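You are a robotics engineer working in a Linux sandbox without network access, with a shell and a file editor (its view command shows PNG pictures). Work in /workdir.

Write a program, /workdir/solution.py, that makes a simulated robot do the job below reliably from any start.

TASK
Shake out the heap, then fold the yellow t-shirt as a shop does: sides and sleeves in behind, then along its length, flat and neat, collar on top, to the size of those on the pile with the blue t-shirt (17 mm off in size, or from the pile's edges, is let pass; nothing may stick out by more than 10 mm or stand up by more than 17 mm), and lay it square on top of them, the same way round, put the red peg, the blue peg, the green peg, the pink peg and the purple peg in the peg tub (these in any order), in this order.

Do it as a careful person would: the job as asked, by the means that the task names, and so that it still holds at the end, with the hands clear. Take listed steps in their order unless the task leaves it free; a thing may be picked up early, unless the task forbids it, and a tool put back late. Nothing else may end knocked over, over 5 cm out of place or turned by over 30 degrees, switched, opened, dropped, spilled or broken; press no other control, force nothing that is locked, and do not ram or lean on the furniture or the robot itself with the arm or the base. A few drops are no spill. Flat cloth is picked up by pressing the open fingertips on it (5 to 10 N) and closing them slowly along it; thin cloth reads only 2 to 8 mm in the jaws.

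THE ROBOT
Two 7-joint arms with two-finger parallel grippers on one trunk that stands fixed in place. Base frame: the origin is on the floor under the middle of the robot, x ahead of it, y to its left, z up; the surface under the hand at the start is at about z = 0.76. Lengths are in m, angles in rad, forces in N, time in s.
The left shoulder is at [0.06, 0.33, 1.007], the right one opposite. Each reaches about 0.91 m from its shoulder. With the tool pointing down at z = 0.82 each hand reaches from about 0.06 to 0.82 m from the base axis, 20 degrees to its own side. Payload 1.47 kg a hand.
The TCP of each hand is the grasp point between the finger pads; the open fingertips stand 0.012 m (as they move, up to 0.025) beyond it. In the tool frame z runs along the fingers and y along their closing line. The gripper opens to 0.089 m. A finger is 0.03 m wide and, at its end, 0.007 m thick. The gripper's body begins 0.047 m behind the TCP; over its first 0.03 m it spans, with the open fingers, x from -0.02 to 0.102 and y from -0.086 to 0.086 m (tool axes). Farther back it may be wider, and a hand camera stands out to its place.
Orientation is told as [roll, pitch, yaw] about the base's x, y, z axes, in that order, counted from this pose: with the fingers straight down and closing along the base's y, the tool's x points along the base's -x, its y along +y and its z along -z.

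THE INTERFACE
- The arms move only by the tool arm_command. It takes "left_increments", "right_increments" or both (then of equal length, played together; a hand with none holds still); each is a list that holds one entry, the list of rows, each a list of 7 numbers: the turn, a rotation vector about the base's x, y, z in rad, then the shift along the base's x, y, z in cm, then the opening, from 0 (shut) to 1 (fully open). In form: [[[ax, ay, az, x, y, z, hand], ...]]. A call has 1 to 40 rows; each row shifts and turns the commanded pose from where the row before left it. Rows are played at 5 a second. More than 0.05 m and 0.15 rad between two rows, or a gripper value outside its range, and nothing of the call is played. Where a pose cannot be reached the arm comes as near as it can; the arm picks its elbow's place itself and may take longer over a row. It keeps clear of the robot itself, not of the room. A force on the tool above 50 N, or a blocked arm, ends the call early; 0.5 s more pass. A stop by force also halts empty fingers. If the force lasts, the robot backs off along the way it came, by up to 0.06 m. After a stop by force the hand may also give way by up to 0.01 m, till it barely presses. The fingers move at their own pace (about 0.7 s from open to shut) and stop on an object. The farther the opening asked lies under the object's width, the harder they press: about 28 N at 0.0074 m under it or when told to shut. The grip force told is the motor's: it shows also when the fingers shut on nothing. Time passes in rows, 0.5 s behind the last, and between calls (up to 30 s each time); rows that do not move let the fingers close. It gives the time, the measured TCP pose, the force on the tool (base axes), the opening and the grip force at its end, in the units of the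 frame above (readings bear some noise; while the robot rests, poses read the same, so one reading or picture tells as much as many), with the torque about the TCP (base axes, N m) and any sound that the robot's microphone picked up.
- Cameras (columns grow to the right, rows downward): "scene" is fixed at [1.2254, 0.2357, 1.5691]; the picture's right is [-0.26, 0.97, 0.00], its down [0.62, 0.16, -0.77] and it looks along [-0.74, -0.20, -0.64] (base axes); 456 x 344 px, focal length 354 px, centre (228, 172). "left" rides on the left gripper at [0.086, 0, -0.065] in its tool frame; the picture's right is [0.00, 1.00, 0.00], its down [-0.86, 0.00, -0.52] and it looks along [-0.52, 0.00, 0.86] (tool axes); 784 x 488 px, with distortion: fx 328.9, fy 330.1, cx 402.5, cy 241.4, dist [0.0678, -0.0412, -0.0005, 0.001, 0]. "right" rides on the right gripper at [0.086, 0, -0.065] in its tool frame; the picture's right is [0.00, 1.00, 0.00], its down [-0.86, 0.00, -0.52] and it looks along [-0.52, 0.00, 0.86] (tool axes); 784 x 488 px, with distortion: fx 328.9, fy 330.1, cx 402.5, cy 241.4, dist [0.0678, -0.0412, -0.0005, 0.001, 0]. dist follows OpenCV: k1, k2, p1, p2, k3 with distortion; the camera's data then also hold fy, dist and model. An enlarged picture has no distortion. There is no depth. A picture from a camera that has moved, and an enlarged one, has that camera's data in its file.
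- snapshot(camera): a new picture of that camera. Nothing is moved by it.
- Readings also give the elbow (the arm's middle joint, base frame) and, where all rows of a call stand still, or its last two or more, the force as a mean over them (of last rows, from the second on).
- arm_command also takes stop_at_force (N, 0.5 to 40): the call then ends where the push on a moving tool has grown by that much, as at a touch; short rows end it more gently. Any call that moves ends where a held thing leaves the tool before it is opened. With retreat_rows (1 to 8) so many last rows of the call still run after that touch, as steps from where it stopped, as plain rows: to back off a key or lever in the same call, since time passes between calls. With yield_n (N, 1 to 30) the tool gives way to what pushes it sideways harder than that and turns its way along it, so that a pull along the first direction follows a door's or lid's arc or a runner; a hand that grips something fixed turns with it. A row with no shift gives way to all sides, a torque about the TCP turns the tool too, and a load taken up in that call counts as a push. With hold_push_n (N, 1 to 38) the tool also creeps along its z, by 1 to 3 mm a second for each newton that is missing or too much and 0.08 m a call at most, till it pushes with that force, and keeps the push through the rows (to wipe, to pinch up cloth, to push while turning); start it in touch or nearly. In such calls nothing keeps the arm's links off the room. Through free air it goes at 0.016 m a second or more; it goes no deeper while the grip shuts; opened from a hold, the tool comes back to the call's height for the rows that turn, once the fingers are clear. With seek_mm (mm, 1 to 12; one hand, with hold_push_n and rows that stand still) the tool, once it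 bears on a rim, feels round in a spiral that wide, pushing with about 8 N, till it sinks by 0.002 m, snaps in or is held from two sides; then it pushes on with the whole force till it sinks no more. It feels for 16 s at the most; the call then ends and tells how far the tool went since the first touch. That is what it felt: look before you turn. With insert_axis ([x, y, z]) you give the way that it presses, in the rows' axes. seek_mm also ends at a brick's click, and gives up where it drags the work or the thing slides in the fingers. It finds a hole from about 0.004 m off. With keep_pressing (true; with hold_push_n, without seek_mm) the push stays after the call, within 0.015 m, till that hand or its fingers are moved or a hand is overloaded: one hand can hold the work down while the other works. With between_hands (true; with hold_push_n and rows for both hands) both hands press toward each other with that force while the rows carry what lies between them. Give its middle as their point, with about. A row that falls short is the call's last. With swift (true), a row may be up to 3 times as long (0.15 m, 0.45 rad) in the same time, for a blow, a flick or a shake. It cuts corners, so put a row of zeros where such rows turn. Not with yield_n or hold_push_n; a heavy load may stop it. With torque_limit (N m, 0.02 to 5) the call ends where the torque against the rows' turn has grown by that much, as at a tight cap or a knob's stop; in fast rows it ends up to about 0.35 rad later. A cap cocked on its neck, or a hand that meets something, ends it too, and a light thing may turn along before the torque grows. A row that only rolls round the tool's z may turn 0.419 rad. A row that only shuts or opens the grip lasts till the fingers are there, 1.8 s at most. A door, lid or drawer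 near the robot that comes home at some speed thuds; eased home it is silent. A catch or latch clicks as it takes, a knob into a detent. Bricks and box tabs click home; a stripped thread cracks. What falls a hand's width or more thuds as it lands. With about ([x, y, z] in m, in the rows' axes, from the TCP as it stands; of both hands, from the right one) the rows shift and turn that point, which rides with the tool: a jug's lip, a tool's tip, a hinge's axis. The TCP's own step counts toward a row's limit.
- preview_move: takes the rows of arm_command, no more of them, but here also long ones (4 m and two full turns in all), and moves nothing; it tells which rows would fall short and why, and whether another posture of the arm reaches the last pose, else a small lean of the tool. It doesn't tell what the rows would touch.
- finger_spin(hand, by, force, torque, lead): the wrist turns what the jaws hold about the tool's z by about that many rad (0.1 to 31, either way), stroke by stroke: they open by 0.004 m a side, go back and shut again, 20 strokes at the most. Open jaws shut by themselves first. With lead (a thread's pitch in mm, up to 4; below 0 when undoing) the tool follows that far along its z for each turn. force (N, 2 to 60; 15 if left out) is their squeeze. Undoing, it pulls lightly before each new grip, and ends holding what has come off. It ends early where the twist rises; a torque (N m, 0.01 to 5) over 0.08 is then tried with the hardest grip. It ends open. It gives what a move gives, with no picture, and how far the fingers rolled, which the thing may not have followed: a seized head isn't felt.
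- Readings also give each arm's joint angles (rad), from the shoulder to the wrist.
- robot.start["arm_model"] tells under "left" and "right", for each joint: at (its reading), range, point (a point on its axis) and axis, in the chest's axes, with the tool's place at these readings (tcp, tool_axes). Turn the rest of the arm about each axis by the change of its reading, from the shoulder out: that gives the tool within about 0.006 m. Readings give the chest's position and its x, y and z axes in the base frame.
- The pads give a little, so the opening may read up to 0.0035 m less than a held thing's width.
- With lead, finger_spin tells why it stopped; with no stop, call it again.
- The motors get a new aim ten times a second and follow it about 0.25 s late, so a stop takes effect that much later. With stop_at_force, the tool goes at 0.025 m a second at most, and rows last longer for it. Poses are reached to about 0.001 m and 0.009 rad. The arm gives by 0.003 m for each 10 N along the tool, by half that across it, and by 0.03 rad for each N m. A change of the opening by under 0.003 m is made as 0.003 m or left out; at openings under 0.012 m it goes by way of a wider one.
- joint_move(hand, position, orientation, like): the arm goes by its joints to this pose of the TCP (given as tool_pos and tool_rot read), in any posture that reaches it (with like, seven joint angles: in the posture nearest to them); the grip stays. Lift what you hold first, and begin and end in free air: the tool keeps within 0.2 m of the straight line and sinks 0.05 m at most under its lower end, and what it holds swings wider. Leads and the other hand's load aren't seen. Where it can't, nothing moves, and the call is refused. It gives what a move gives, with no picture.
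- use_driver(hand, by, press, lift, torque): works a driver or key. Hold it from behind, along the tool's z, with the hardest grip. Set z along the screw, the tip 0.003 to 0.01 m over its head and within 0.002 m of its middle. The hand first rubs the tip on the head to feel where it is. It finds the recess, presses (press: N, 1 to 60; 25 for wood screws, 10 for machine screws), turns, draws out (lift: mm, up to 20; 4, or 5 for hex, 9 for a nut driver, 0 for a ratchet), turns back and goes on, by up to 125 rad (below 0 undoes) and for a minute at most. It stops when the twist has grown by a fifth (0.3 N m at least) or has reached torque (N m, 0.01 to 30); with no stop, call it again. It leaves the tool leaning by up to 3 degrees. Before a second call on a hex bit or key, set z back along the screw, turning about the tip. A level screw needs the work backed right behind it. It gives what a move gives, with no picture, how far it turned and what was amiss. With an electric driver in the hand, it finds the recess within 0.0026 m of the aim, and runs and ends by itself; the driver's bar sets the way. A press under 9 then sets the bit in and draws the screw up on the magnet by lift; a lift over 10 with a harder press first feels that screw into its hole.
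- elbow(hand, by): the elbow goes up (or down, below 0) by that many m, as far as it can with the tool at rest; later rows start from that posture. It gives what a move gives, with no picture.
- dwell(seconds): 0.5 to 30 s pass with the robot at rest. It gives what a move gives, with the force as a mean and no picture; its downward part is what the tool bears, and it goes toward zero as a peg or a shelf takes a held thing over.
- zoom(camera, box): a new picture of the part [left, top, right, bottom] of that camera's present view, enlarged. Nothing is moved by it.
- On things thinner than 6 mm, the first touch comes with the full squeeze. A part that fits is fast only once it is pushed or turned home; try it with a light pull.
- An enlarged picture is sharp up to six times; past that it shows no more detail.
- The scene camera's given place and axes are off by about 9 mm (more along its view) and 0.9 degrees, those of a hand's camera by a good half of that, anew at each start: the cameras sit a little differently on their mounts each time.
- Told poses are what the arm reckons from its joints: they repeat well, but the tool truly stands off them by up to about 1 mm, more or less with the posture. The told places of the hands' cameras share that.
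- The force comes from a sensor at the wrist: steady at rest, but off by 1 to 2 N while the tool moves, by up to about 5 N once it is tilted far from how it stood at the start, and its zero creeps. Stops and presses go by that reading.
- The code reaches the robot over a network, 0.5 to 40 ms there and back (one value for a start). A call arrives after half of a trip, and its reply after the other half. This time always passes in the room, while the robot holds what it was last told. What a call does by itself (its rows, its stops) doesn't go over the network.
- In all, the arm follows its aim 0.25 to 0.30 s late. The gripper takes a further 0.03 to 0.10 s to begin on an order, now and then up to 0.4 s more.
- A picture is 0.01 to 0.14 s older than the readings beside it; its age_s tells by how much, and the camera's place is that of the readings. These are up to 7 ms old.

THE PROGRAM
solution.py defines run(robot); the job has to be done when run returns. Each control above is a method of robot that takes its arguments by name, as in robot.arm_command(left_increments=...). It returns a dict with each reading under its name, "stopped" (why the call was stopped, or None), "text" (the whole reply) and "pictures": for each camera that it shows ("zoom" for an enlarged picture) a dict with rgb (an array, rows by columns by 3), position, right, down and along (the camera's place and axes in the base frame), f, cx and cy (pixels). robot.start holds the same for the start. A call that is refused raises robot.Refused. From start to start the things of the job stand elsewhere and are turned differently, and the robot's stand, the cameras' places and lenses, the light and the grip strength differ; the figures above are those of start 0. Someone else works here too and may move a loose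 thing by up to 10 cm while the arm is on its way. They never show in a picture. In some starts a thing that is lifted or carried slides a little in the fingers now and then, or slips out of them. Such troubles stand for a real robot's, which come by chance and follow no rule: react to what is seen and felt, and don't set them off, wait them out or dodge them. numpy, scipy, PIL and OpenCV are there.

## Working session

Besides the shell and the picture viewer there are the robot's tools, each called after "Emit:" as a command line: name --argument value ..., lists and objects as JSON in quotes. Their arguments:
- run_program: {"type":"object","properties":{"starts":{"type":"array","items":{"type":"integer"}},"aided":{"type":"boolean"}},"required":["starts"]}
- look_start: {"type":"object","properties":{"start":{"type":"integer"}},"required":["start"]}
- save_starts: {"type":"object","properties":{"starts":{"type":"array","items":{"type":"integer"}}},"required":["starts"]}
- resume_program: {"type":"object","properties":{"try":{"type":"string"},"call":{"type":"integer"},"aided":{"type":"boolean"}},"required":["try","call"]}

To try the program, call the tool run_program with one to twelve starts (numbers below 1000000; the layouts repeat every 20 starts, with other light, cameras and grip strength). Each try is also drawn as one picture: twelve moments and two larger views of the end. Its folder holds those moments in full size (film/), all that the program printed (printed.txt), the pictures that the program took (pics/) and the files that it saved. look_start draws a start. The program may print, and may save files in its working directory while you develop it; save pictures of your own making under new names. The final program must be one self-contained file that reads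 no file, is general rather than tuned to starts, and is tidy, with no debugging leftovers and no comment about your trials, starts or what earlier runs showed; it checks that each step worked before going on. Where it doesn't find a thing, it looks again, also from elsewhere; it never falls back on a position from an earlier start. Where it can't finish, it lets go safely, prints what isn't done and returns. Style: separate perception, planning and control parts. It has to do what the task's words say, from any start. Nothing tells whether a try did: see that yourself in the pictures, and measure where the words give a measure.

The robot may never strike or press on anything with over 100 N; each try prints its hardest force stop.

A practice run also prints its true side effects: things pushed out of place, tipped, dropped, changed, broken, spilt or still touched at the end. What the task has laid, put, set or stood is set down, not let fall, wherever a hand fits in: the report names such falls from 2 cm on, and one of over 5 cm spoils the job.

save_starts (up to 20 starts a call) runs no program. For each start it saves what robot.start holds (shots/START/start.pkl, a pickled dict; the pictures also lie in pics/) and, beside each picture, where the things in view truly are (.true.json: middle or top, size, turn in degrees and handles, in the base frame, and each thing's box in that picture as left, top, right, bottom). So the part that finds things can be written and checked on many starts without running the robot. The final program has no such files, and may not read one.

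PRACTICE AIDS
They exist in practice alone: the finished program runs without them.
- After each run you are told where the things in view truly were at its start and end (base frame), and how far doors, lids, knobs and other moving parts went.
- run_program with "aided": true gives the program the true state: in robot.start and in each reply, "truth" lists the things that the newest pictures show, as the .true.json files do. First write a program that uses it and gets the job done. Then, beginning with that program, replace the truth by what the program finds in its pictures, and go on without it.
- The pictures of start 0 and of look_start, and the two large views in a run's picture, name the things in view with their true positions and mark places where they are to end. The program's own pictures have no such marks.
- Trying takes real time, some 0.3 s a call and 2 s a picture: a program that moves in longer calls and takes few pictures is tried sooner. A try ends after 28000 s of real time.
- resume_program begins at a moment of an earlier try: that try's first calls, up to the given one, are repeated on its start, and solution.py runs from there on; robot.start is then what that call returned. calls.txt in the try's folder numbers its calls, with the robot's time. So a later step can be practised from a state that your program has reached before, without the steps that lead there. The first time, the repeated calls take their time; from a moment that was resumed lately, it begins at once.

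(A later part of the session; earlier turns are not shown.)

```bash
cd /workdir && ls src dev runs && cat src/a_head.py src/b_see.py
```

```text
dev:
build.sh
harness.py
kin.py
lib0.py
lib1.py
mock.py
show.py
util.py
v.sh
x1.py
x2.py
y1.py

runs:
002_start0
003_start0
003_start3
004_start0
005_start0
006_start0
007_start0
008_start0
009_start0
010_start0
012_start0
013_start0
014_start100
014_start101
014_start102
014_start103
014_start110
014_start113
014_start114
014_start117

src:
a_head.py
b_see.py
d_plan.py
f_move.py
h_job.py
"""Shake out and fold the yellow t-shirt, lay it on the pile, then put the pegs in the tub."""
import itertools
from collections import namedtuple

import cv2
import numpy as np
from scipy import ndimage
from scipy.optimize import least_squares
from scipy.spatial.transform import Rotation

TABLE_Z = 0.76
HANDS = ('left', 'right')
SIDE = {'left': 1, 'right': -1}
SHOULDER = {'left': np.array([0.06, 0.33, 1.007]), 'right': np.array([0.06, -0.33, 1.007])}
FULL_GAP = 0.089
CAMERA_MOUNT = np.array([0.086, 0.0, -0.065])
CAMERA_TILT = 31.0
TOOL_DOWN = np.diag([-1.0, 1.0, -1.0])


class Trouble(Exception):
    """A step did not go as planned."""


def vec(*values):
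    return np.array(values, float)


def norm(v):
    return float(np.linalg.norm(v))


def unit(v):
    return np.asarray(v, float) / (norm(v) + 1e-12)


def heading(degrees):
    return vec(np.cos(np.radians(degrees)), np.sin(np.radians(degrees)))


def bearing(v):
    return float(np.degrees(np.arctan2(v[1], v[0])))


def normal(v):
    """The vector turned a quarter turn anticlockwise."""
    return vec(-v[1], v[0])


def nearest_angle(angle, reference, period=360.0):
    return reference + (angle - reference + period / 2) % period - period / 2


# ---------------------------------------------------------------- perception: cameras


class Picture:
    """A hand camera's picture, with the correction of its mount and its white applied."""

    def __init__(self, data, mount=np.zeros(6), white=np.ones(3)):
        self.rgb = np.ascontiguousarray(data['rgb'], np.uint8)
        self.white = white
        axes = np.array([data['right'], data['down'], data['along']], float).T
        self.origin = np.array(data['position'], float) + axes @ mount[:3]
        self.axes = axes @ Rotation.from_rotvec(mount[3:]).as_matrix()
        self.lens = np.array([[data['f'], 0, data['cx'] - 0.5],
                              [0, data.get('fy', data['f']), data['cy'] - 0.5], [0, 0, 1]])
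        self.dist = np.array(data.get('dist', np.zeros(5)), float)

    def project(self, points):
        local = (np.asarray(points, float) - self.origin) @ self.axes
        depth = np.maximum(local[..., 2], 1e-3)
        x, y = local[..., 0] / depth, local[..., 1] / depth
        r2 = x * x + y * y
        k1, k2, p1, p2, k3 = self.dist
        radial = 1 + r2 * (k1 + r2 * (k2 + r2 * k3))
        u = self.lens[0, 0] * (x * radial + 2 * p1 * x * y + p2 * (r2 + 2 * x * x)) + self.lens[0, 2]
        v = self.lens[1, 1] * (y * radial + p1 * (r2 + 2 * y * y) + 2 * p2 * x * y) + self.lens[1, 2]
        return np.where((r2 < 2.3)[..., None], np.stack([u, v], -1), -1e4)

    def local_rays(self, pixels):
        flat = cv2.undistortPoints(np.asarray(pixels, float).reshape(-1, 1, 2), self.lens, self.dist)
        rays = np.c_[flat.reshape(-1, 2), np.ones(len(flat))]
        return rays / np.linalg.norm(rays, axis=1)[:, None]

    def sample(self, points):
        """White-balanced colours at a grid of points in the room; black outside the picture."""
        pixels = self.project(points).astype(np.float32)
        colours = cv2.remap(self.rgb, pixels[..., 0], pixels[..., 1], cv2.INTER_LINEAR)
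        return (colours / self.white).astype(np.float32)


class TopView:
    """A picture redrawn on a level plane: rows run along x, columns along y."""

    def __init__(self, picture, low, high, z=TABLE_Z, step=0.001):
        self.low, self.step, self.z = np.asarray(low, float), step, z
        self.x, self.y = np.meshgrid(np.arange(low[0], high[0], step),
                                     np.arange(low[1], high[1], step), indexing='ij')
        self.colours = picture.sample(np.stack([self.x, self.y, np.full_like(self.x, z)], -1))

    def outline(self, mask):
        """The anticlockwise outer contour of a one-piece mask, in metres."""
        contours, _ = cv2.findContours(mask.astype(np.uint8), cv2.RETR_EXTERNAL, cv2.CHAIN_APPROX_NONE)
        points = self.low + self.step * max(contours, key=cv2.contourArea)[:, 0, ::-1]
        return points if cv2.contourArea(points.astype(np.float32), True) > 0 else points[::-1]

    def at(self, image, points):
        index = (np.asarray(points) - self.low) / self.step
        return ndimage.map_coordinates(np.asarray(image, np.float32), np.moveaxis(index, -1, 0), order=1)


def closest_approach(origin_a, rays_a, origin_b, rays_b):
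    """Where pairs of unit rays come nearest: the midpoints and the signed gaps."""
    base = origin_b - origin_a
    cross = np.cross(rays_a, rays_b)
    square = np.maximum((cross ** 2).sum(-1), 1e-12)
    along_a = (np.cross(base, rays_b) * cross).sum(-1) / square
    along_b = (np.cross(base, rays_a) * cross).sum(-1) / square
    middle = (origin_a + rays_a * along_a[..., None] + origin_b + rays_b * along_b[..., None]) / 2
    return middle, (base * cross).sum(-1) / np.sqrt(square)


def calibrate_mount(shots):
    """The shift and turn of a hand camera on its mount that make its pictures of the table agree."""
    pictures = [Picture(shot) for shot in shots]
    sift = cv2.SIFT_create(nfeatures=2500, contrastThreshold=0.015)
    features = [sift.detectAndCompute(cv2.cvtColor(p.rgb, cv2.COLOR_RGB2GRAY), None) for p in pictures]
    pairs = []
    for i, j in itertools.combinations(range(len(shots)), 2):
        if min(len(features[i][0]), len(features[j][0])) < 10:
            continue
        matches = [best for best, second in cv2.BFMatcher().knnMatch(features[i][1], features[j][1], k=2)
                   if best.distance < 0.75 * second.distance]
        if not matches:
            continue
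        a, b = pictures[i], pictures[j]
        rays_a = a.local_rays([features[i][0][m.queryIdx].pt for m in matches])
        rays_b = b.local_rays([features[j][0][m.trainIdx].pt for m in matches])
        points, gaps = closest_approach(a.origin, rays_a @ a.axes.T, b.origin, rays_b @ b.axes.T)
        good = (np.abs(gaps) < 0.03) & (np.abs(points[:, 2] - TABLE_Z - 0.04) < 0.11)
        pairs.append((i, j, rays_a[good], rays_b[good]))

    def residuals(scaled):
        placed = [Picture(shot, scaled * spread) for shot in shots]
        gaps = [closest_approach(placed[i].origin, rays_a @ placed[i].axes.T,
                                 placed[j].origin, rays_b @ placed[j].axes.T)[1]
                for i, j, rays_a, rays_b in pairs]
        return np.concatenate([np.concatenate(gaps) / tolerance, scaled])

    spread = vec(0.004, 0.004, 0.004, 0.007, 0.007, 0.007)
    scaled = np.zeros(6)
    if sum(len(pair[2]) for pair in pairs) >= 25:
        for tolerance in (0.004, 0.0015, 0.0007):
            scaled = least_squares(residuals, scaled, loss='cauchy').x
    return scaled * spread


def table_white(shot):
    """The colour of the table, which is the commonest pale colour under the camera."""
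    picture = Picture(shot)
    centre = picture.origin[:2]
    colours = TopView(picture, centre - (0.1, 0.25), centre + (0.25, 0.25), step=0.004).colours.reshape(-1, 3)
    pale = colours[(colours.min(1) > 0.62 * colours.max(1)) & (colours.max(1) > 60)]
    bright = pale[pale[:, 1] >= np.percentile(pale[:, 1], 30)]
    return np.median(bright, 0)


# ---------------------------------------------------------------- perception: colours


def is_yellow(colours):
    red, green, blue = np.moveaxis(colours + 0.004, -1, 0)
    return (red > 0.16) & (blue < 0.72 * green) & (blue < 0.56 * red) & (green > 0.58 * red) & (green < 0.93 * red)


def is_table(colours):
    return (colours.min(-1) > 0.82 * colours.max(-1)) & (colours[..., 1] > 0.45)


def pieces(mask, least=1):
    """The connected pieces of a mask, largest first."""
    count, labels, stats, _ = cv2.connectedComponentsWithStats(mask.astype(np.uint8), connectivity=4)
    order = sorted(range(1, count), key=lambda i: -stats[i, cv2.CC_STAT_AREA])
    return [labels == i for i in order if stats[i, cv2.CC_STAT_AREA] >= least]


def opened(mask, size):
    kernel = cv2.getStructuringElement(cv2.MORPH_ELLIPSE, (size, size))
    return cv2.morphologyEx(mask.astype(np.uint8), cv2.MORPH_OPEN, kernel) > 0


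# ---------------------------------------------------------------- perception: table and shirt


def find_table_edge(picture):
    """The x of the table's near edge in front of the left arm."""
    view = TopView(picture, (0.1, 0.0), (0.6, 0.45), step=0.002)
    found = pieces(opened(is_table(view.colours), 5), 5000)
    if not found:
        raise Trouble('the table is not in view')
    seen = found[0].any(0)
    return float(np.median(view.x[found[0].argmax(0)[seen], 0]))


class Cloth:
    """The yellow shirt as it lies on the table."""

    def __init__(self, picture, edge, z=TABLE_Z + 0.004):
        self.view = view = TopView(picture, (edge - 0.02, -0.42), (edge + 0.495, 0.78), z)
        self.yellow = opened(is_yellow(view.colours), 3)
        found = pieces(self.yellow, 4000)
        if not found:
            raise Trouble('the yellow t-shirt is not in view')
        vivid = view.colours[..., 2] < 0.42 * view.colours[..., 0]
        self.mask = ndimage.binary_fill_holes(max(found, key=lambda piece: (piece & vivid).sum()))
        self.outline = view.outline(self.mask)
        self.area = self.mask.sum() * view.step ** 2
        self.centre = vec(view.x[self.mask].mean(), view.y[self.mask].mean())

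    def extreme(self, direction):
        return self.outline[np.argmax(self.outline @ direction)]

    def within(self, tip, depth):
        """The point that far inside the cloth from a point of its outline."""
        near = self.mask & (np.hypot(self.view.x - tip[0], self.view.y - tip[1]) < 2 * depth)
        return tip + depth * unit(vec(self.view.x[near].mean(), self.view.y[near].mean()) - tip)


def find_low_end(picture, holder):
    """The ray from the camera to the lowest end of the cloth that hangs from a point."""
    across = normal(unit(holder[:2] - picture.origin[:2]))
    heights, offsets = np.meshgrid(np.arange(holder[2] - 0.62, holder[2] - 0.05, 0.0015),
                                   np.arange(-0.11, 0.11, 0.0015), indexing='ij')
    points = np.dstack([holder[:2] + offsets[..., None] * across, heights])
    colours = picture.sample(points)
    found = pieces(opened(is_yellow(colours) & (colours[..., 2] < 0.45 * colours[..., 0]), 3), 150)
    if not found:
        return None
    cloth = max(found[:3], key=lambda piece: (heights[piece] - heights.min()).sum())
    lowest = heights[cloth].min()
    end = points[cloth & (heights < lowest + 0.03)].mean(0)
    end[2] = lowest
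    return unit(end - picture.origin)
```

```bash
cd /workdir && cat src/d_plan.py src/f_move.py
```

```text
# ---------------------------------------------------------------- planning: poses
# A pose is a vector: TCP (3), lean as a rotation vector (3), unwrapped yaw (1), finger gap (1).

Pinch = namedtuple('Pinch', 'pose shift')


def azimuth(hand, position):
    return bearing(np.asarray(position)[:2] - SHOULDER[hand][:2])


def free_yaw(hand, position):
    """The yaw in the middle of the wrist's range: the camera faces away from the shoulder."""
    return azimuth(hand, position) + 180 * SIDE[hand]


def make_pose(position, yaw, gap, tilt=0.0, toward=0.0):
    """The fingers lean by tilt from straight down toward a bearing."""
    return np.r_[position, np.radians(tilt) * heading(toward - 90), 0.0, np.radians(yaw), gap]


def tool_axes(pose):
    return (Rotation.from_rotvec(pose[3:6]) * Rotation.from_euler('z', pose[6])).as_matrix() @ TOOL_DOWN


def altered(pose, shift=(0, 0, 0), gap=None):
    return np.r_[pose[:3] + shift, pose[3:7], pose[7] if gap is None else gap]


def finger_length(gap):
    """How far the fingertips stand beyond the TCP."""
    return 0.025 - 0.013 * (gap / FULL_GAP) ** 2


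def stretch(hand, pose):
    """The distance from the shoulder to the wrist; the arm is straight at 0.649."""
    along = tool_axes(pose)[:, 2]
    flange = pose[:3] - 0.247 * along - SHOULDER[hand]
    return norm(flange - 0.076 * unit(flange - (flange @ along) * along))


def reaching(hand, position, yaw, gap, toward=None, limit=0.615, tilts=range(0, 86)):
    """The most upright pose at a position that the arm reaches with ease."""
    toward = azimuth(hand, position) if toward is None else toward
    poses = []
    for tilt in tilts:
        poses.append(make_pose(position, yaw, gap, tilt, toward))
        if stretch(hand, poses[-1]) <= limit:
            return poses[-1]
    return min(poses, key=lambda pose: stretch(hand, pose))


def camera_pose(camera, yaw, tilt=CAMERA_TILT, gap=FULL_GAP):
    """The pose that puts the hand's camera at a point; with the default tilt it looks straight down."""
    pose = make_pose(camera, yaw, gap, tilt, yaw + 180)
    return altered(pose, -tool_axes(pose) @ CAMERA_MOUNT)


def plan_pinch(hand, centre, closing, gap, z=TABLE_Z, yaw=None, anchored=False):
    """The pose with both fingertips on a surface about a point, closing along a direction.

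    When anchored, the finger that lies toward `closing` stays put and the other does all the travel.
    """
    yaw = nearest_angle(bearing(closing) - 90, free_yaw(hand, centre) if yaw is None else yaw, 180)
    toward = nearest_angle(yaw, azimuth(hand, centre), 180)
    for tilt in range(0, 41):
        pose = make_pose(vec(*centre, z + 0.013 * np.sin(np.radians(tilt))), yaw, gap, tilt, toward)
        pose[:3] -= tool_axes(pose)[:, 2] * finger_length(gap)
        if stretch(hand, altered(pose, (0, 0, 0.02))) <= 0.635:
            return Pinch(pose, vec(*closing, 0) * (gap - 0.004) / 2 * anchored)
    raise Trouble(f'the {hand} hand cannot reach the cloth')


def interpolate(starts, waypoints, step, turn):
    """Rows of poses that take each hand through its waypoints, the hands keeping time."""
    rows = {hand: [] for hand in waypoints}
    current = {hand: starts[hand] for hand in waypoints}
    for targets in zip(*waypoints.values()):
        changes = {hand: target - current[hand] for hand, target in zip(waypoints, targets)}
        count = max(max(norm(c[:3]) / step, (norm(c[3:6]) + abs(c[6])) / turn) for c in changes.values())
        count = max(1, int(np.ceil(count - 1e-6)))
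        for hand, change in changes.items():
            rows[hand] += [altered(current[hand] + change * (i + 1) / count, gap=current[hand][7] + change[7])
                           for i in range(count)]
            current[hand] = rows[hand][-1]
    return rows


def hover(hand, pose, height):
    """A pose above another, drawn toward the shoulder if the arm would be overstretched."""
    above = altered(pose, (0, 0, height))
    while stretch(hand, above) > 0.635:
        above[:2] -= 0.003 * heading(azimuth(hand, above))
    return above


# ---------------------------------------------------------------- control


class Arms:
    """Moves the two hands between poses, and raises Trouble when a move does not end as planned."""

    def __init__(self, robot):
        self.robot = robot
        self.reading = dict(robot.start)
        self.pose = {}
        self.mount = {hand: np.zeros(6) for hand in HANDS}
        self.white = {hand: np.ones(3) for hand in HANDS}
        for hand in HANDS:
            position = self.reading[f'{hand}_tool_pos']
            yaw = free_yaw(hand, position) + SIDE[hand] * np.degrees(self.reading[f'{hand}_joint angles'][6])
            shut = self.reading[f'{hand}_gripper_force'] > 5
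            self.pose[hand] = make_pose(position, yaw, 0.0 if shut else self.gap(hand))
        self._read(self.reading)

    def _read(self, reply):
        self.reading.update(reply)
        for hand, before in self.pose.items():
            turn = Rotation.from_euler('xyz', self.reading[f'{hand}_tool_rot'])
            down = vec(0, 0, -1)
            along = turn.apply(down)
            lean = unit(np.cross(down, along)) * np.arccos(np.clip(along @ down, -1, 1))
            yaw = nearest_angle((Rotation.from_rotvec(-lean) * turn).as_rotvec()[2], before[6], 2 * np.pi)
            self.pose[hand] = np.r_[self.reading[f'{hand}_tool_pos'], lean, yaw, before[7]]

    def gap(self, hand):
        return self.reading[f'{hand}_finger_gap']

    def fingertips(self, hand):
        return self.pose[hand][:3] + tool_axes(self.pose[hand])[:, 2] * finger_length(self.gap(hand))

    def holds_cloth(self, hand):
        return self.pose[hand][7] == 0 and self.gap(hand) > 0.0009

    def play(self, rows, **options):
        """Plays rows of poses; returns why they were stopped, if they were."""
        for first in range(0, len(next(iter(rows.values()))), 40):
            increments, goals = {}, {}
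            for hand, poses in rows.items():
                poses = [self.pose[hand]] + poses[first:first + 40]
                increments[f'{hand}_increments'] = [[
                    [*Rotation.from_matrix(tool_axes(b) @ tool_axes(a).T).as_rotvec().round(6).tolist(),
                     *((b - a)[:3] * 100).round(5).tolist(), float(np.clip(b[7] / FULL_GAP, 0, 1))]
                    for a, b in zip(poses, poses[1:])]]
                goals[hand] = poses[-1]
            try:
                reply = self.robot.arm_command(**increments, **options)
            except self.robot.Refused as refusal:
                raise Trouble(f'a move was refused: {refusal}')
            for hand, goal in goals.items():
                self.pose[hand] = np.r_[goal[:6], (self.pose[hand][6] + goal[6]) / 2, goal[7]]
            self._read(reply)
            if reply['stopped']:
                return reply['stopped']
        return None

    def move(self, step=0.045, turn=0.14, settle=0, **waypoints):
        """Takes the named hands through their waypoints together."""
        waypoints = {hand: w if isinstance(w, list) else [w] for hand, w in waypoints.items()}
        for _ in range(2):
            rows = interpolate(self.pose, waypoints, step, turn)
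            stopped = self.play({hand: poses + poses[-1:] * settle for hand, poses in rows.items()})
            if stopped:
                raise Trouble(stopped)
            short = [hand for hand, w in waypoints.items() if norm(self.pose[hand][:3] - w[-1][:3]) > 0.008]
            if not short:
                return
            for hand in short:
                self.raise_elbow(hand, always=True)
            waypoints = {hand: w[-1:] for hand, w in waypoints.items()}
        raise Trouble(f'the {short[0]} hand fell short of its goal')

    def raise_elbow(self, hand, always=False):
        """Brings an elbow that has drifted sideways back up, where the joints have most room."""
        if always or abs(self.reading[f'{hand}_joint angles'][2]) > 0.4:
            try:
                self._read(self.robot.elbow(hand=hand, by=0.2))
            except self.robot.Refused:
                pass

    def level_wrist(self, hand, pose):
        """Goes to a pose with the fingers level, the elbow up and the wrist bent back in the arm's plane."""
        angles = Rotation.from_matrix(tool_axes(pose) @ TOOL_DOWN).as_euler('xyz')
        posture = [-SIDE[hand] * np.radians(azimuth(hand, pose)), -0.3, 0.0, 2.6, 0.0, -0.7, 0.0]
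        try:
            reply = self.robot.joint_move(hand=hand, position=pose[:3].tolist(), orientation=angles.tolist(),
                                          like=[float(angle) for angle in posture])
            self.pose[hand][6] = pose[6]
            self._read(reply)
        except self.robot.Refused as refusal:
            note('joint_move refused', refusal)
        self.move(**{hand: pose})

    def shot(self, hand):
        return self.robot.snapshot(camera=hand)['pictures'][hand]

    def picture(self, hand):
        return Picture(self.shot(hand), self.mount[hand], self.white[hand])

    def pinch(self, pinches, clearance=0.06):
        """Presses the fingertips on the cloth and draws them together along it."""
        self.move(**{hand: [hover(hand, p.pose, clearance), altered(p.pose, (0, 0, 0.008))]
                     for hand, p in pinches.items()})
        count = max(int((p.pose[7] - 0.0125) / 0.0045) for p in pinches.values()) + 1
        rows = {}
        for hand, p in pinches.items():
            start = self.pose[hand]
            rows[hand] = [start] * 4
            for gap in [*np.linspace(start[7], 0.0125, count + 1)[1:], 0.0]:
                share = 1 - gap / start[7]
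                rows[hand].append(altered(start, (p.shift + (0, 0, 0.001)) * share, gap))
        stopped = self.play(rows, hold_push_n=7)
        if stopped:
            raise Trouble(stopped)
        for hand in pinches:
            if self.gap(hand) < 0.0017:
                raise Trouble(f'the {hand} hand missed the cloth')

    def shake(self):
        rows = {hand: [altered(self.pose[hand], (0, 0, rise)) for rise in (0.07, 0.07, 0, 0) * 2]
                for hand in HANDS}
        stopped = self.play(rows, swift=True)
        if stopped:
            raise Trouble(stopped)
```

```bash
cd /workdir && cat src/h_job.py dev/harness.py dev/y1.py dev/build.sh dev/v.sh dev/show.py dev/util.py
```

```text
# ---------------------------------------------------------------- the job


class Job:
    def __init__(self, robot):
        self.arms = Arms(robot)
        self.edge = None
        self.middle = 0.19

    # -- looking

    def survey(self):
        """Views the table from several places, to calibrate the hand cameras and find the table's edge."""
        arms = self.arms
        spots = {'left': [(0.42, 0.30, 0.47), (0.60, 0.22, 0.36), (0.45, 0.20, 0.50)],
                 'right': [(0.45, -0.28, 0.47), (0.60, -0.17, 0.36), (0.45, -0.20, 0.50)]}
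        start = dict(arms.pose)
        shots = {hand: [arms.shot(hand)] for hand in HANDS}
        arms.move(**{hand: altered(start[hand], (0, 0, max(0, 1.15 - start[hand][2])), FULL_GAP) for hand in HANDS})
        for index, (share, tilt) in enumerate(((0.5, 31), (0.75, 15), (1.0, 31))):
            poses = {}
            for hand in HANDS:
                x, y, height = spots[hand][index]
                yaw = (1 - share) * np.degrees(start[hand][6]) + share * 180 * SIDE[hand]
                poses[hand] = camera_pose(vec(x, y, TABLE_Z + height), yaw, tilt)
            arms.move(settle=1, **poses)
            for hand in HANDS:
                shots[hand].append(arms.shot(hand))
                arms.raise_elbow(hand)
        for hand in HANDS:
            arms.mount[hand] = calibrate_mount(shots[hand])
            arms.white[hand] = table_white(shots[hand][-1])
        self.edge = find_table_edge(Picture(shots['left'][1], arms.mount['left'], arms.white['left']))

    def overview(self, y=None):
        """Lifts both hands clear and takes a picture of the table from above with the left one."""
        arms = self.arms
        spots = {'left': self.middle if y is None else y, 'right': -0.2}
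        waypoints = {}
        for hand in HANDS:
            pose = arms.pose[hand]
            waypoints[hand] = [hover(hand, pose, max(0.0, TABLE_Z + 0.15 - pose[2])),
                               camera_pose(vec(self.edge + 0.17, spots[hand], TABLE_Z + 0.5), 180 * SIDE[hand])]
        arms.move(settle=1, **waypoints)
        for hand in HANDS:
            arms.raise_elbow(hand)
        return Cloth(arms.picture('left'), self.edge)

    # -- shaking out

    def hang_from(self, cloth, tip):
        """Picks the shirt up near a point of its outline and lets it hang from the left hand."""
        arms = self.arms
        spot = cloth.within(tip, 0.022)
        closing = heading(azimuth('left', spot) + 90)
        arms.level_wrist('right', self.side_view(SHOULDER['right'][:2] + 0.7 * heading(20), 0, TABLE_Z + 0.38))
        arms.pinch({'left': plan_pinch('left', spot, closing, 0.05)}, clearance=0.12)
        place = vec(self.edge + 0.14, 0.25)
        yaw = free_yaw('left', place)
        arms.move(left=[hover('left', arms.pose['left'], 0.1),
                        reaching('left', vec(*place, TABLE_Z + 0.36), yaw, 0, tilts=range(20, 86))],
                  right=[arms.pose['right'], self.side_view(place, 0, TABLE_Z + 0.34)])
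        arms.move(step=0.03, settle=3, left=reaching('left', vec(*place, TABLE_Z + 0.68), yaw, 0, tilts=[62]),
                  right=self.side_view(place, 28, TABLE_Z + 0.34))

    @staticmethod
    def side_view(place, swing, height):
        """The right hand's pose for seeing the end of a cloth that hangs over a place, down to a height."""
        way = azimuth('right', place) + swing
        return camera_pose(vec(*(place - 0.26 * heading(way)), height + 0.11), way - 180, 80)

    def sight_low_end(self, holder):
        picture = self.arms.picture('right')
        ray = find_low_end(picture, holder)
        if ray is None:
            raise Trouble('the hanging shirt is not in view')
        return picture.origin, ray

    def take_low_end(self):
        """Grips the lowest end of the hanging shirt with the right hand."""
        arms = self.arms
        holder = arms.fingertips('left')
        way = azimuth('right', holder)
        origin, ray = self.sight_low_end(holder)
        height = origin[2] + ray[2] * norm(holder[:2] - origin[:2]) / norm(ray[:2])
        sights = []
        for swing in (28, 0):
            arms.move(settle=1, right=self.side_view(holder[:2], swing, max(height, TABLE_Z + 0.14)))
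            sights += self.sight_low_end(holder)
        end, miss = closest_approach(*sights)
        note('low end', end, 'from holder', end - holder, 'miss', miss)
        if norm(end[:2] - holder[:2]) > 0.13 or end[2] < TABLE_Z + 0.1:
            raise Trouble('the low end of the shirt was not made out')
        grip = make_pose(end + (0, 0, 0.022), way - 180, FULL_GAP, 88, way)
        arms.move(step=0.035, right=[altered(grip, -0.09 * vec(*heading(way), 0)), grip])
        note(arms.picture('right') and '')
        arms.move(right=altered(arms.pose['right'], gap=0.0))
        if not arms.holds_cloth('right'):
            raise Trouble('the right hand missed the low end')

    def shake_and_spread(self):
        """Stretches the shirt between the hands, shakes it and trails it down on to the table."""
        arms = self.arms
        length = norm(arms.fingertips('left') - arms.pose['right'][:3]) - 0.005
        note('length', length, arms.gap('left'), arms.gap('right'))
        low = max(0.0, 0.22 - length / 2)

        def pair(x, z):
            return {'left': reaching('left', vec(self.edge + x, low + length, TABLE_Z + z), 170, 0),
                    'right': reaching('right', vec(self.edge + x, low, TABLE_Z + z), -120, 0)}

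        way = azimuth('right', arms.pose['right'])
        upright = make_pose(arms.pose['right'][:3] + vec(*(-0.08 * heading(way)), 0.04), way - 180, 0, 15, way)
        beside = upright[:3] + 0.9 * length * unit(vec(0.1, 0.8, 0.6))
        arms.move(left=[reaching('left', beside, 170, 0, tilts=range(35, 86)), pair(0.09, 0.40)['left']],
                  right=[upright, pair(0.09, 0.40)['right']])
        arms.shake()
        path = [pair(0.09, 0.36), pair(0.12, 0.28), pair(0.37, 0.05), pair(0.41, 0.04)]
        arms.move(**{hand: [poses[hand] for poses in path] for hand in HANDS})
        arms.move(**{hand: altered(arms.pose[hand], gap=0.05) for hand in HANDS})

    def let_go(self):
        """Lowers whatever cloth is in the hands on to the table and opens them."""
        arms = self.arms
        held = [hand for hand in HANDS if arms.holds_cloth(hand)]
        high = [hand for hand in held if arms.pose[hand][2] > TABLE_Z + 0.07]
        empty = [hand for hand in HANDS if hand not in held]
        if high and empty:
            hand = empty[0]
            arms.move(**{hand: [hover(hand, altered(arms.pose[hand], gap=FULL_GAP), 0.05),
                                camera_pose(vec(self.edge + 0.12, 0.2 + 0.42 * SIDE[hand], TABLE_Z + 0.5), 180 * SIDE[hand])]})
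        if high:
            waypoints = {}
            for hand in high:
                y = self.middle + (0.1 * SIDE[hand] if len(high) == 2 else 0)
                yaw = free_yaw(hand, vec(self.edge + 0.25, y))
                waypoints[hand] = [reaching(hand, vec(self.edge + 0.17, y, max(arms.pose[hand][2] - 0.1, TABLE_Z + 0.2)), yaw, 0),
                                   reaching(hand, vec(self.edge + 0.3, y, TABLE_Z + 0.07), yaw, 0)]
            arms.move(**waypoints)
        arms.move(**{hand: altered(arms.pose[hand], gap=max(0.05, arms.pose[hand][7])) for hand in HANDS})


import time as _time
_state = {'n': 0, 't': 0.0, 't0': _time.time()}
def note(*a):
    a = [np.round(x, 4) if isinstance(x, (np.ndarray, float, np.floating)) else x for x in a]
    with open('notes.txt', 'a') as f: print(f"#{_state['n']} [{_state['t']:.0f}s r{_time.time()-_state['t0']:.0f}]", *a, file=f)
class Spy:
    def __init__(s, r): s._r = r; s.start = r.start; s.Refused = r.Refused; s.truth = {}
    def __getattr__(s, name):
        def call(**k):
            o = getattr(s._r, name)(**k); _state['n'] += 1; _state['t'] = o.get('time', _state['t'])
            for t in o.get('truth', []) if name == 'snapshot' else []:
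                s.truth[t['name']] = t
                if t['name'].startswith('yellow'): note('   T', k.get('camera'), {a: b for a, b in t.items() if a not in ('name', 'box')})
            if name == 'snapshot' and o.get('truth'):
                import json
                with open('truth.jsonl', 'a') as f: print(json.dumps({'n': _state['n'], 'cam': k['camera'], 'pos': [float(x) for x in o['pictures'][k['camera']]['position']], 'truth': o['truth']}), file=f)
            if name in ('arm_command', 'elbow', 'joint_move'):
                note('   .', name[:3], *[f"{h[0]} {np.round(np.array(o[h+'_tool_pos'])*1000).astype(int)} g{o[h+'_finger_gap']*1000:.1f} F{o[h+'_ft_force']} q{np.round(o[h+'_joint angles'],1)}" for h in HANDS])
            if o.get('stopped'): note('   STOP', o['stopped'])
            for l in o['text'].split('\n'):
                if 'reach' in l or 'sound' in l or 'heard' in l: note('   !', l)
            return o
        return call

def run(robot):
    robot = Spy(robot); job = Job(robot); arms = job.arms
    job.survey(); note('edge', job.edge, 'mount', arms.mount['left'], arms.mount['right'], 'white', arms.white['left'], arms.white['right'])
    cloth = job.overview(0.40)
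    tip = cloth.outline[np.argmax(np.linalg.norm(cloth.outline - cloth.centre, axis=1))]
    for k in range(2):
        try:
            note('ROUND', k, 'tip', tip, 'area', cloth.area)
            job.hang_from(cloth, tip)
            robot.snapshot(camera='scene')
            job.take_low_end()
            job.shake_and_spread()
        except Trouble as t:
            note('TROUBLE', t)
            job.let_go()
        cloth = job.overview(); arms.picture('right')
        tip = cloth.extreme(vec(0.3, -1))
#!/bin/bash
# usage: build.sh main.py   (development build)
cd /workdir; cat src/[a-y]_*.py dev/harness.py "$@" > solution.py; python3 -m py_compile solution.py && python3 -m pyflakes solution.py 2>/dev/null; wc -l solution.py
#!/bin/bash
# usage: v.sh 'python expr list' cols
cd /workdir; date; rm -f /tmp/a.png; python3 -c "
from dev.show import *
r=last()[0]; print(r)
save('/tmp/a.png',tile($1,$2,${3:-1700}))
"
import sys,glob,os; sys.path.insert(0,'/workdir/dev')
from util import *
def last(n=1): return sorted(glob.glob('/workdir/runs/*'),key=os.path.getmtime)[-n:]
def pics(run,c='*'): return [f for f in sorted(glob.glob(f'{run}/pics/*_{c}.png'))]
def tile(ims,cols,w=None):
    h=max(i.shape[0] for i in ims); W=max(i.shape[1] for i in ims)
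    ims=[cv2.copyMakeBorder(np.ascontiguousarray(i),0,h-i.shape[0],0,W-i.shape[1],cv2.BORDER_CONSTANT) for i in ims]
    while len(ims)%cols: ims.append(ims[0]*0)
    out=np.vstack([np.hstack(ims[i:i+cols]) for i in range(0,len(ims),cols)])
    if w and out.shape[1]>w: out=cv2.resize(out,(w,int(out.shape[0]*w/out.shape[1])),interpolation=cv2.INTER_AREA)
    return out
def lab(im,t):
    im=np.ascontiguousarray(im); cv2.putText(im,t,(40,im.shape[0]-8),0,0.6,(0,0,0),3); cv2.putText(im,t,(40,im.shape[0]-8),0,0.6,(0,255,0),1); return im
def top(f,B=(0.27,0.80,-0.08,0.48,0.001),z=0.762): return lab(grid(ortho(load(f),*B,z=z),*B),f.split('/')[-3][4:]+'/'+os.path.basename(f)[:-4])
def raw(f,w=560):
    im=load(f)['rgb']; return lab(cv2.resize(im,(w,int(im.shape[0]*w/im.shape[1])),interpolation=cv2.INTER_AREA if w<im.shape[1] else cv2.INTER_CUBIC),os.path.basename(f)[:-4])
import json, pickle, numpy as np, cv2
def load(path):
    p=json.load(open(path.replace('.png','.json')))
    p={k:(np.array(v) if isinstance(v,list) else v) for k,v in p.items()}
    p['rgb']=cv2.imread(path)[:,:,::-1].copy()
    return p
def project(pic,P):
    d=np.asarray(P,float)-pic['position']
    z=d@pic['along']; zz=np.where(z>1e-3,z,1e-3)
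    x=d@pic['right']/zz; y=d@pic['down']/zz
    bad=z<=1e-3
    if pic.get('dist') is not None:
        k1,k2,p1,p2,k3=pic['dist']; r2=x*x+y*y
        bad=bad|(r2>2.3)
        s=1+k1*r2+k2*r2*r2+k3*r2**3
        x,y=x*s+2*p1*x*y+p2*(r2+2*x*x), y*s+p1*(r2+2*y*y)+2*p2*x*y
    u=pic['f']*x+pic['cx']; v=pic.get('fy',pic['f'])*y+pic['cy']
    return np.stack([np.where(bad,-1e4,u),np.where(bad,-1e4,v)],-1)
def ortho(pic,x0=0.15,x1=0.95,y0=-0.5,y1=0.9,res=0.001,z=0.76):
    # image: up=+x, left=+y
    xs=np.arange(x1,x0,-res); ys=np.arange(y1,y0,-res)
    X,Y=np.meshgrid(xs,ys,indexing='ij')
    uv=project(pic,np.stack([X,Y,np.full_like(X,z)],-1)).astype(np.float32)
    return cv2.remap(pic['rgb'],uv[...,0]-0.5,uv[...,1]-0.5,cv2.INTER_CUBIC)
def grid(im,x0,x1,y0,y1,res,step=0.1):
    im=np.ascontiguousarray(im)
    for x in np.arange(np.ceil(x0/step)*step,x1,step):
        for y in np.arange(np.ceil(y0/step)*step,y1,step):
            cv2.drawMarker(im,(int(round((y1-y)/res)),int(round((x1-x)/res))),(0,160,255),cv2.MARKER_CROSS,7,1)
        cv2.putText(im,f'{x:.2f}',(0,int((x1-x)/res)+4),0,0.4,(255,0,0),1)
    for y in np.arange(np.ceil(y0/step)*step,y1,step):
        cv2.putText(im,f'{y:.2f}',(int((y1-y)/res)-14,12),0,0.4,(255,0,0),1)
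    return im
def save(path,rgb): cv2.imwrite(path,np.ascontiguousarray(rgb[:,:,::-1]))
```

```bash
cd /workdir && ls runs/014_start100/pics | head -60 | tr '\n' ' '; for s in 100 101 102 103 110 113 114 117; do echo "== $s"; grep -v "   \. \|   T " runs/014_start$s/notes.txt | cut -c1-220; done
```

```text
000_left.json 000_left.png 000_right.json 000_right.png 000_scene.json 000_scene.png 001_left.json 001_left.png 002_right.json 002_right.png 006_left.json 006_left.png 008_right.json 008_right.png 011_left.json 011_left.png 012_right.json 012_right.png 016_left.json 016_left.png 017_right.json 017_right.png 020_left.json 020_left.png 030_scene.json 030_scene.png 031_right.json 031_right.png 033_right.json 033_right.png 035_right.json 035_right.png 038_right.json 038_right.png 049_left.json 049_left.png 050_right.json 050_right.png 060_scene.json 060_scene.png 061_right.json 061_right.png 063_right.json 063_right.png 065_right.json 065_right.png 068_right.json 068_right.png 078_left.json 078_left.png 079_right.json 079_right.png == 100
#6 [7s r14]    ! left hand out of reach, approached as far as the arm can: row 1
#8 [8s r17]    ! right hand out of reach, approached as far as the arm can: row 1
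#12 [11s r26]    ! right hand out of reach, approached as far as the arm can: row 1
#15 [14s r37] edge 0.3 mount [-0.0037  0.0054  0.0113 -0.001   0.0119  0.0059] [ 0.0006  0.0031  0.0104 -0.0019 -0.0024  0.0095] white [199. 191. 184.] [180. 174. 168.]
#17 [18s r44] ROUND 0 tip [0.457 0.538] area 0.0288
#29 [45s r268] low end [0.4108 0.234  0.954 ] from holder [-0.0514 -0.0112 -0.4731] miss -0.0061
#31 [47s r284] 
#32 [49s r298] length 0.4486 0.004 0.0025
#38 [65s r440]    ! right hand out of reach, approached as far as the arm can: row 1
#40 [65s r444] ROUND 1 tip [ 0.715 -0.027] area 0.0975
#52 [98s r666] low end [0.4588 0.1995 0.9579] from holder [-0.0025 -0.0467 -0.4707] miss 0.0002
#54 [100s r683] 
#55 [106s r732] length 0.4461 0.0047 0.0043
== 101
#6 [6s r14]    ! left hand out of reach, approached as far as the arm can: row 1
#8 [8s r17]    ! right hand out of reach, approached as far as the arm can: row 1
#14 [13s r35] edge 0.302 mount [-0.0016 -0.0038 -0.002   0.0016  0.001  -0.001 ] [ 0.0081  0.0013  0.0063 -0.0068  0.0091 -0.0074] white [186. 174. 165.] [184. 171. 162.]
#16 [17s r41] ROUND 0 tip [0.444 0.537] area 0.0292
#28 [44s r278] low end [0.4914 0.2096 1.0217] from holder [ 0.0274 -0.0353 -0.4056] miss -0.0025
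#30 [46s r297] 
#31 [51s r336] length 0.3808 0.0068 0.0036
#38 [65s r487] ROUND 1 tip [0.703 0.015] area 0.0502
#50 [93s r745] low end [0.5101 0.2668 0.9851] from holder [ 0.0466  0.0209 -0.443 ] miss -0.0007
#52 [95s r764] 
#53 [97s r782] length 0.4186 0.006 0.0036
== 102
#6 [7s r15]    ! left hand out of reach, approached as far as the arm can: row 1
#8 [8s r18]    ! right hand out of reach, approached as far as the arm can: row 1
#12 [11s r27]    ! right hand out of reach, approached as far as the arm can: row 1
#15 [14s r35] edge 0.3 mount [ 0.0017 -0.0004 -0.0087  0.003   0.0082  0.0078] [-0.0023 -0.0067  0.0084 -0.0029  0.002   0.0017] white [179. 176. 176.] [142. 132. 127.]
#17 [18s r42] ROUND 0 tip [0.58  0.323] area 0.0294
#29 [44s r280] low end [0.5053 0.2629 1.0039] from holder [ 0.0434  0.0179 -0.4244] miss 0.0008
#31 [47s r301] 
#32 [49s r326] length 0.3997 0.0064 0.0032
#39 [63s r466] ROUND 1 tip [0.752 0.028] area 0.0511
#51 [91s r698] low end [0.4848 0.2833 0.9698] from holder [ 0.0231  0.0383 -0.4591] miss 0.0
#53 [93s r718] 
#54 [96s r737] length 0.4344 0.0071 0.0032
== 103
#6 [6s r13]    ! left hand out of reach, approached as far as the arm can: row 1
#8 [8s r16]    ! right hand out of reach, approached as far as the arm can: row 1
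#12 [11s r25]    ! right hand out of reach, approached as far as the arm can: row 1
#15 [14s r35] edge 0.302 mount [ 0.0011  0.0003 -0.0015 -0.001  -0.0044 -0.0024] [-0.0003 -0.0002  0.0016 -0.0006 -0.0027  0.0029] white [191. 180. 178.] [174. 160. 157.]
#17 [19s r43]    ! right hand out of reach, approached as far as the arm can: row 1
#18 [19s r44] ROUND 0 tip [0.444 0.537] area 0.0293
#30 [46s r303] low end [0.4927 0.2115 1.0207] from holder [ 0.0289 -0.0339 -0.4071] miss -0.0009
#32 [48s r321] 
#33 [50s r340] length 0.3836 0.0063 0.0028
#40 [66s r517] ROUND 1 tip [0.764 0.013] area 0.0516
#52 [95s r722] low end [0.5024 0.2769 0.9669] from holder [ 0.0388  0.0311 -0.4616] miss 0.0071
#54 [97s r740] 
#55 [99s r752] TROUBLE the right hand missed the low end
== 110
#6 [7s r13]    ! left hand out of reach, approached as far as the arm can: row 1
#8 [8s r17]    ! right hand out of reach, approached as far as the arm can: row 1
#12 [12s r26]    ! right hand out of reach, approached as far as the arm can: row 1
#16 [15s r34]    ! right hand out of reach, approached as far as the arm can: row 1
#16 [15s r37] edge 0.3 mount [-0.0015  0.0019  0.0029 -0.008   0.0059  0.0027] [-0.0042  0.0021  0.001  -0.0039  0.0129  0.0098] white [164. 150. 143.] [160. 146. 138.]
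#18 [21s r44]    ! right hand out of reach, approached as far as the arm can: row 1
#19 [21s r46] ROUND 0 tip [0.443 0.537] area 0.0297
#31 [51s r312] low end [0.4859 0.2094 1.0215] from holder [ 0.0246 -0.0366 -0.4068] miss -0.0
#33 [53s r330] 
#34 [55s r348] length 0.3826 0.0064 0.0024
#41 [72s r506] ROUND 1 tip [0.761 0.021] area 0.0897
#53 [97s r671] low end [0.5084 0.2293 0.9761] from holder [ 0.0476 -0.0169 -0.4514] miss -0.0036
#55 [99s r689] 
#56 [105s r730] length 0.4274 0.0044 0.0036
== 113
#6 [6s r13]    ! left hand out of reach, approached as far as the arm can: row 1
#8 [8s r16]    ! right hand out of reach, approached as far as the arm can: row 1
#14 [13s r32] edge 0.3 mount [ 0.0067 -0.003   0.0107 -0.0056  0.0025 -0.0051] [-0.0031  0.0026  0.0049  0.003  -0.0093 -0.0039] white [169. 162. 155.] [177. 165. 156.]
#16 [17s r39] ROUND 0 tip [0.444 0.539] area 0.03
#28 [43s r306] low end [0.4846 0.2133 1.0148] from holder [ 0.0228 -0.0321 -0.414 ] miss -0.0007
#30 [45s r330] 
#31 [48s r352] length 0.3882 0.0064 0.0024
#38 [62s r495] ROUND 1 tip [0.767 0.013] area 0.0919
#50 [86s r656] low end [0.5    0.267  0.9643] from holder [ 0.0391  0.0211 -0.4629] miss -0.0008
#51 [88s r668]    ! right hand out of reach, approached as far as the arm can: row 6 (row 6: joint 1 at its end (1 is at the shoulder); short by 0.029 m and 0.0 rad)
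#52 [89s r673]    ! right hand out of reach, approached as far as the arm can: row 1
#53 [90s r678]    ! right hand out of reach, approached as far as the arm can: row 1 (row 1: joint 1 at its end (1 is at the shoulder); short by 0.029 m and 0.0 rad)
#54 [91s r682]    ! right hand out of reach, approached as far as the arm can: row 1
#54 [91s r682] TROUBLE the right hand fell short of its goal
#59 [104s r789]    ! right hand out of reach, approached as far as the arm can: row 1
== 114
#6 [6s r15]    ! left hand out of reach, approached as far as the arm can: row 1
#8 [8s r18]    ! right hand out of reach, approached as far as the arm can: row 1
#12 [11s r27]    ! right hand out of reach, approached as far as the arm can: row 1
#15 [14s r36] edge 0.202 mount [-0.      0.0014  0.0082  0.0068 -0.001   0.0056] [-0.0025 -0.0027  0.0021 -0.0007  0.0127  0.0014] white [150. 138. 126.] [150. 139. 125.]
#17 [18s r42] ROUND 0 tip [0.476 0.322] area 0.0288
#29 [44s r265] low end [0.402  0.2471 1.0079] from holder [ 0.0384  0.002  -0.4199] miss 0.0027
#31 [46s r284] 
#32 [51s r333] length 0.3945 0.0065 0.0041
#39 [65s r467] ROUND 1 tip [0.632 0.028] area 0.0512
#51 [93s r708] low end [0.4243 0.2827 0.9794] from holder [ 0.0603  0.0383 -0.4484] miss -0.0009
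#53 [95s r728] 
#54 [101s r779] length 0.4272 0.0071 0.0048
== 117
#6 [7s r14]    ! left hand out of reach, approached as far as the arm can: row 1
#8 [8s r17]    ! right hand out of reach, approached as far as the arm can: row 1
#12 [12s r26]    ! right hand out of reach, approached as far as the arm can: row 1
#15 [16s r33]    ! left hand out of reach, approached as far as the arm can: row 1
#16 [16s r38] edge 0.302 mount [ 0.0004  0.0013 -0.0054 -0.0017 -0.0044 -0.0067] [-0.0038 -0.0003 -0.0026  0.0079 -0.0029 -0.0037] white [239. 215. 196.] [209. 195. 185.]
#18 [20s r45] ROUND 0 tip [0.442 0.535] area 0.0289
#30 [47s r290] low end [0.4806 0.2117 1.0216] from holder [ 0.0168 -0.0344 -0.4071] miss -0.0005
#32 [49s r309] 
#33 [52s r326] length 0.3817 0.0073 0.0033
#40 [67s r488] ROUND 1 tip [0.728 0.027] area 0.0531
#52 [89s r666] low end [0.5282 0.2713 1.0036] from holder [ 0.064   0.0257 -0.4244] miss -0.0031
#54 [92s r690] 
#55 [94s r710] length 0.4027 0.0076 0.0036
```

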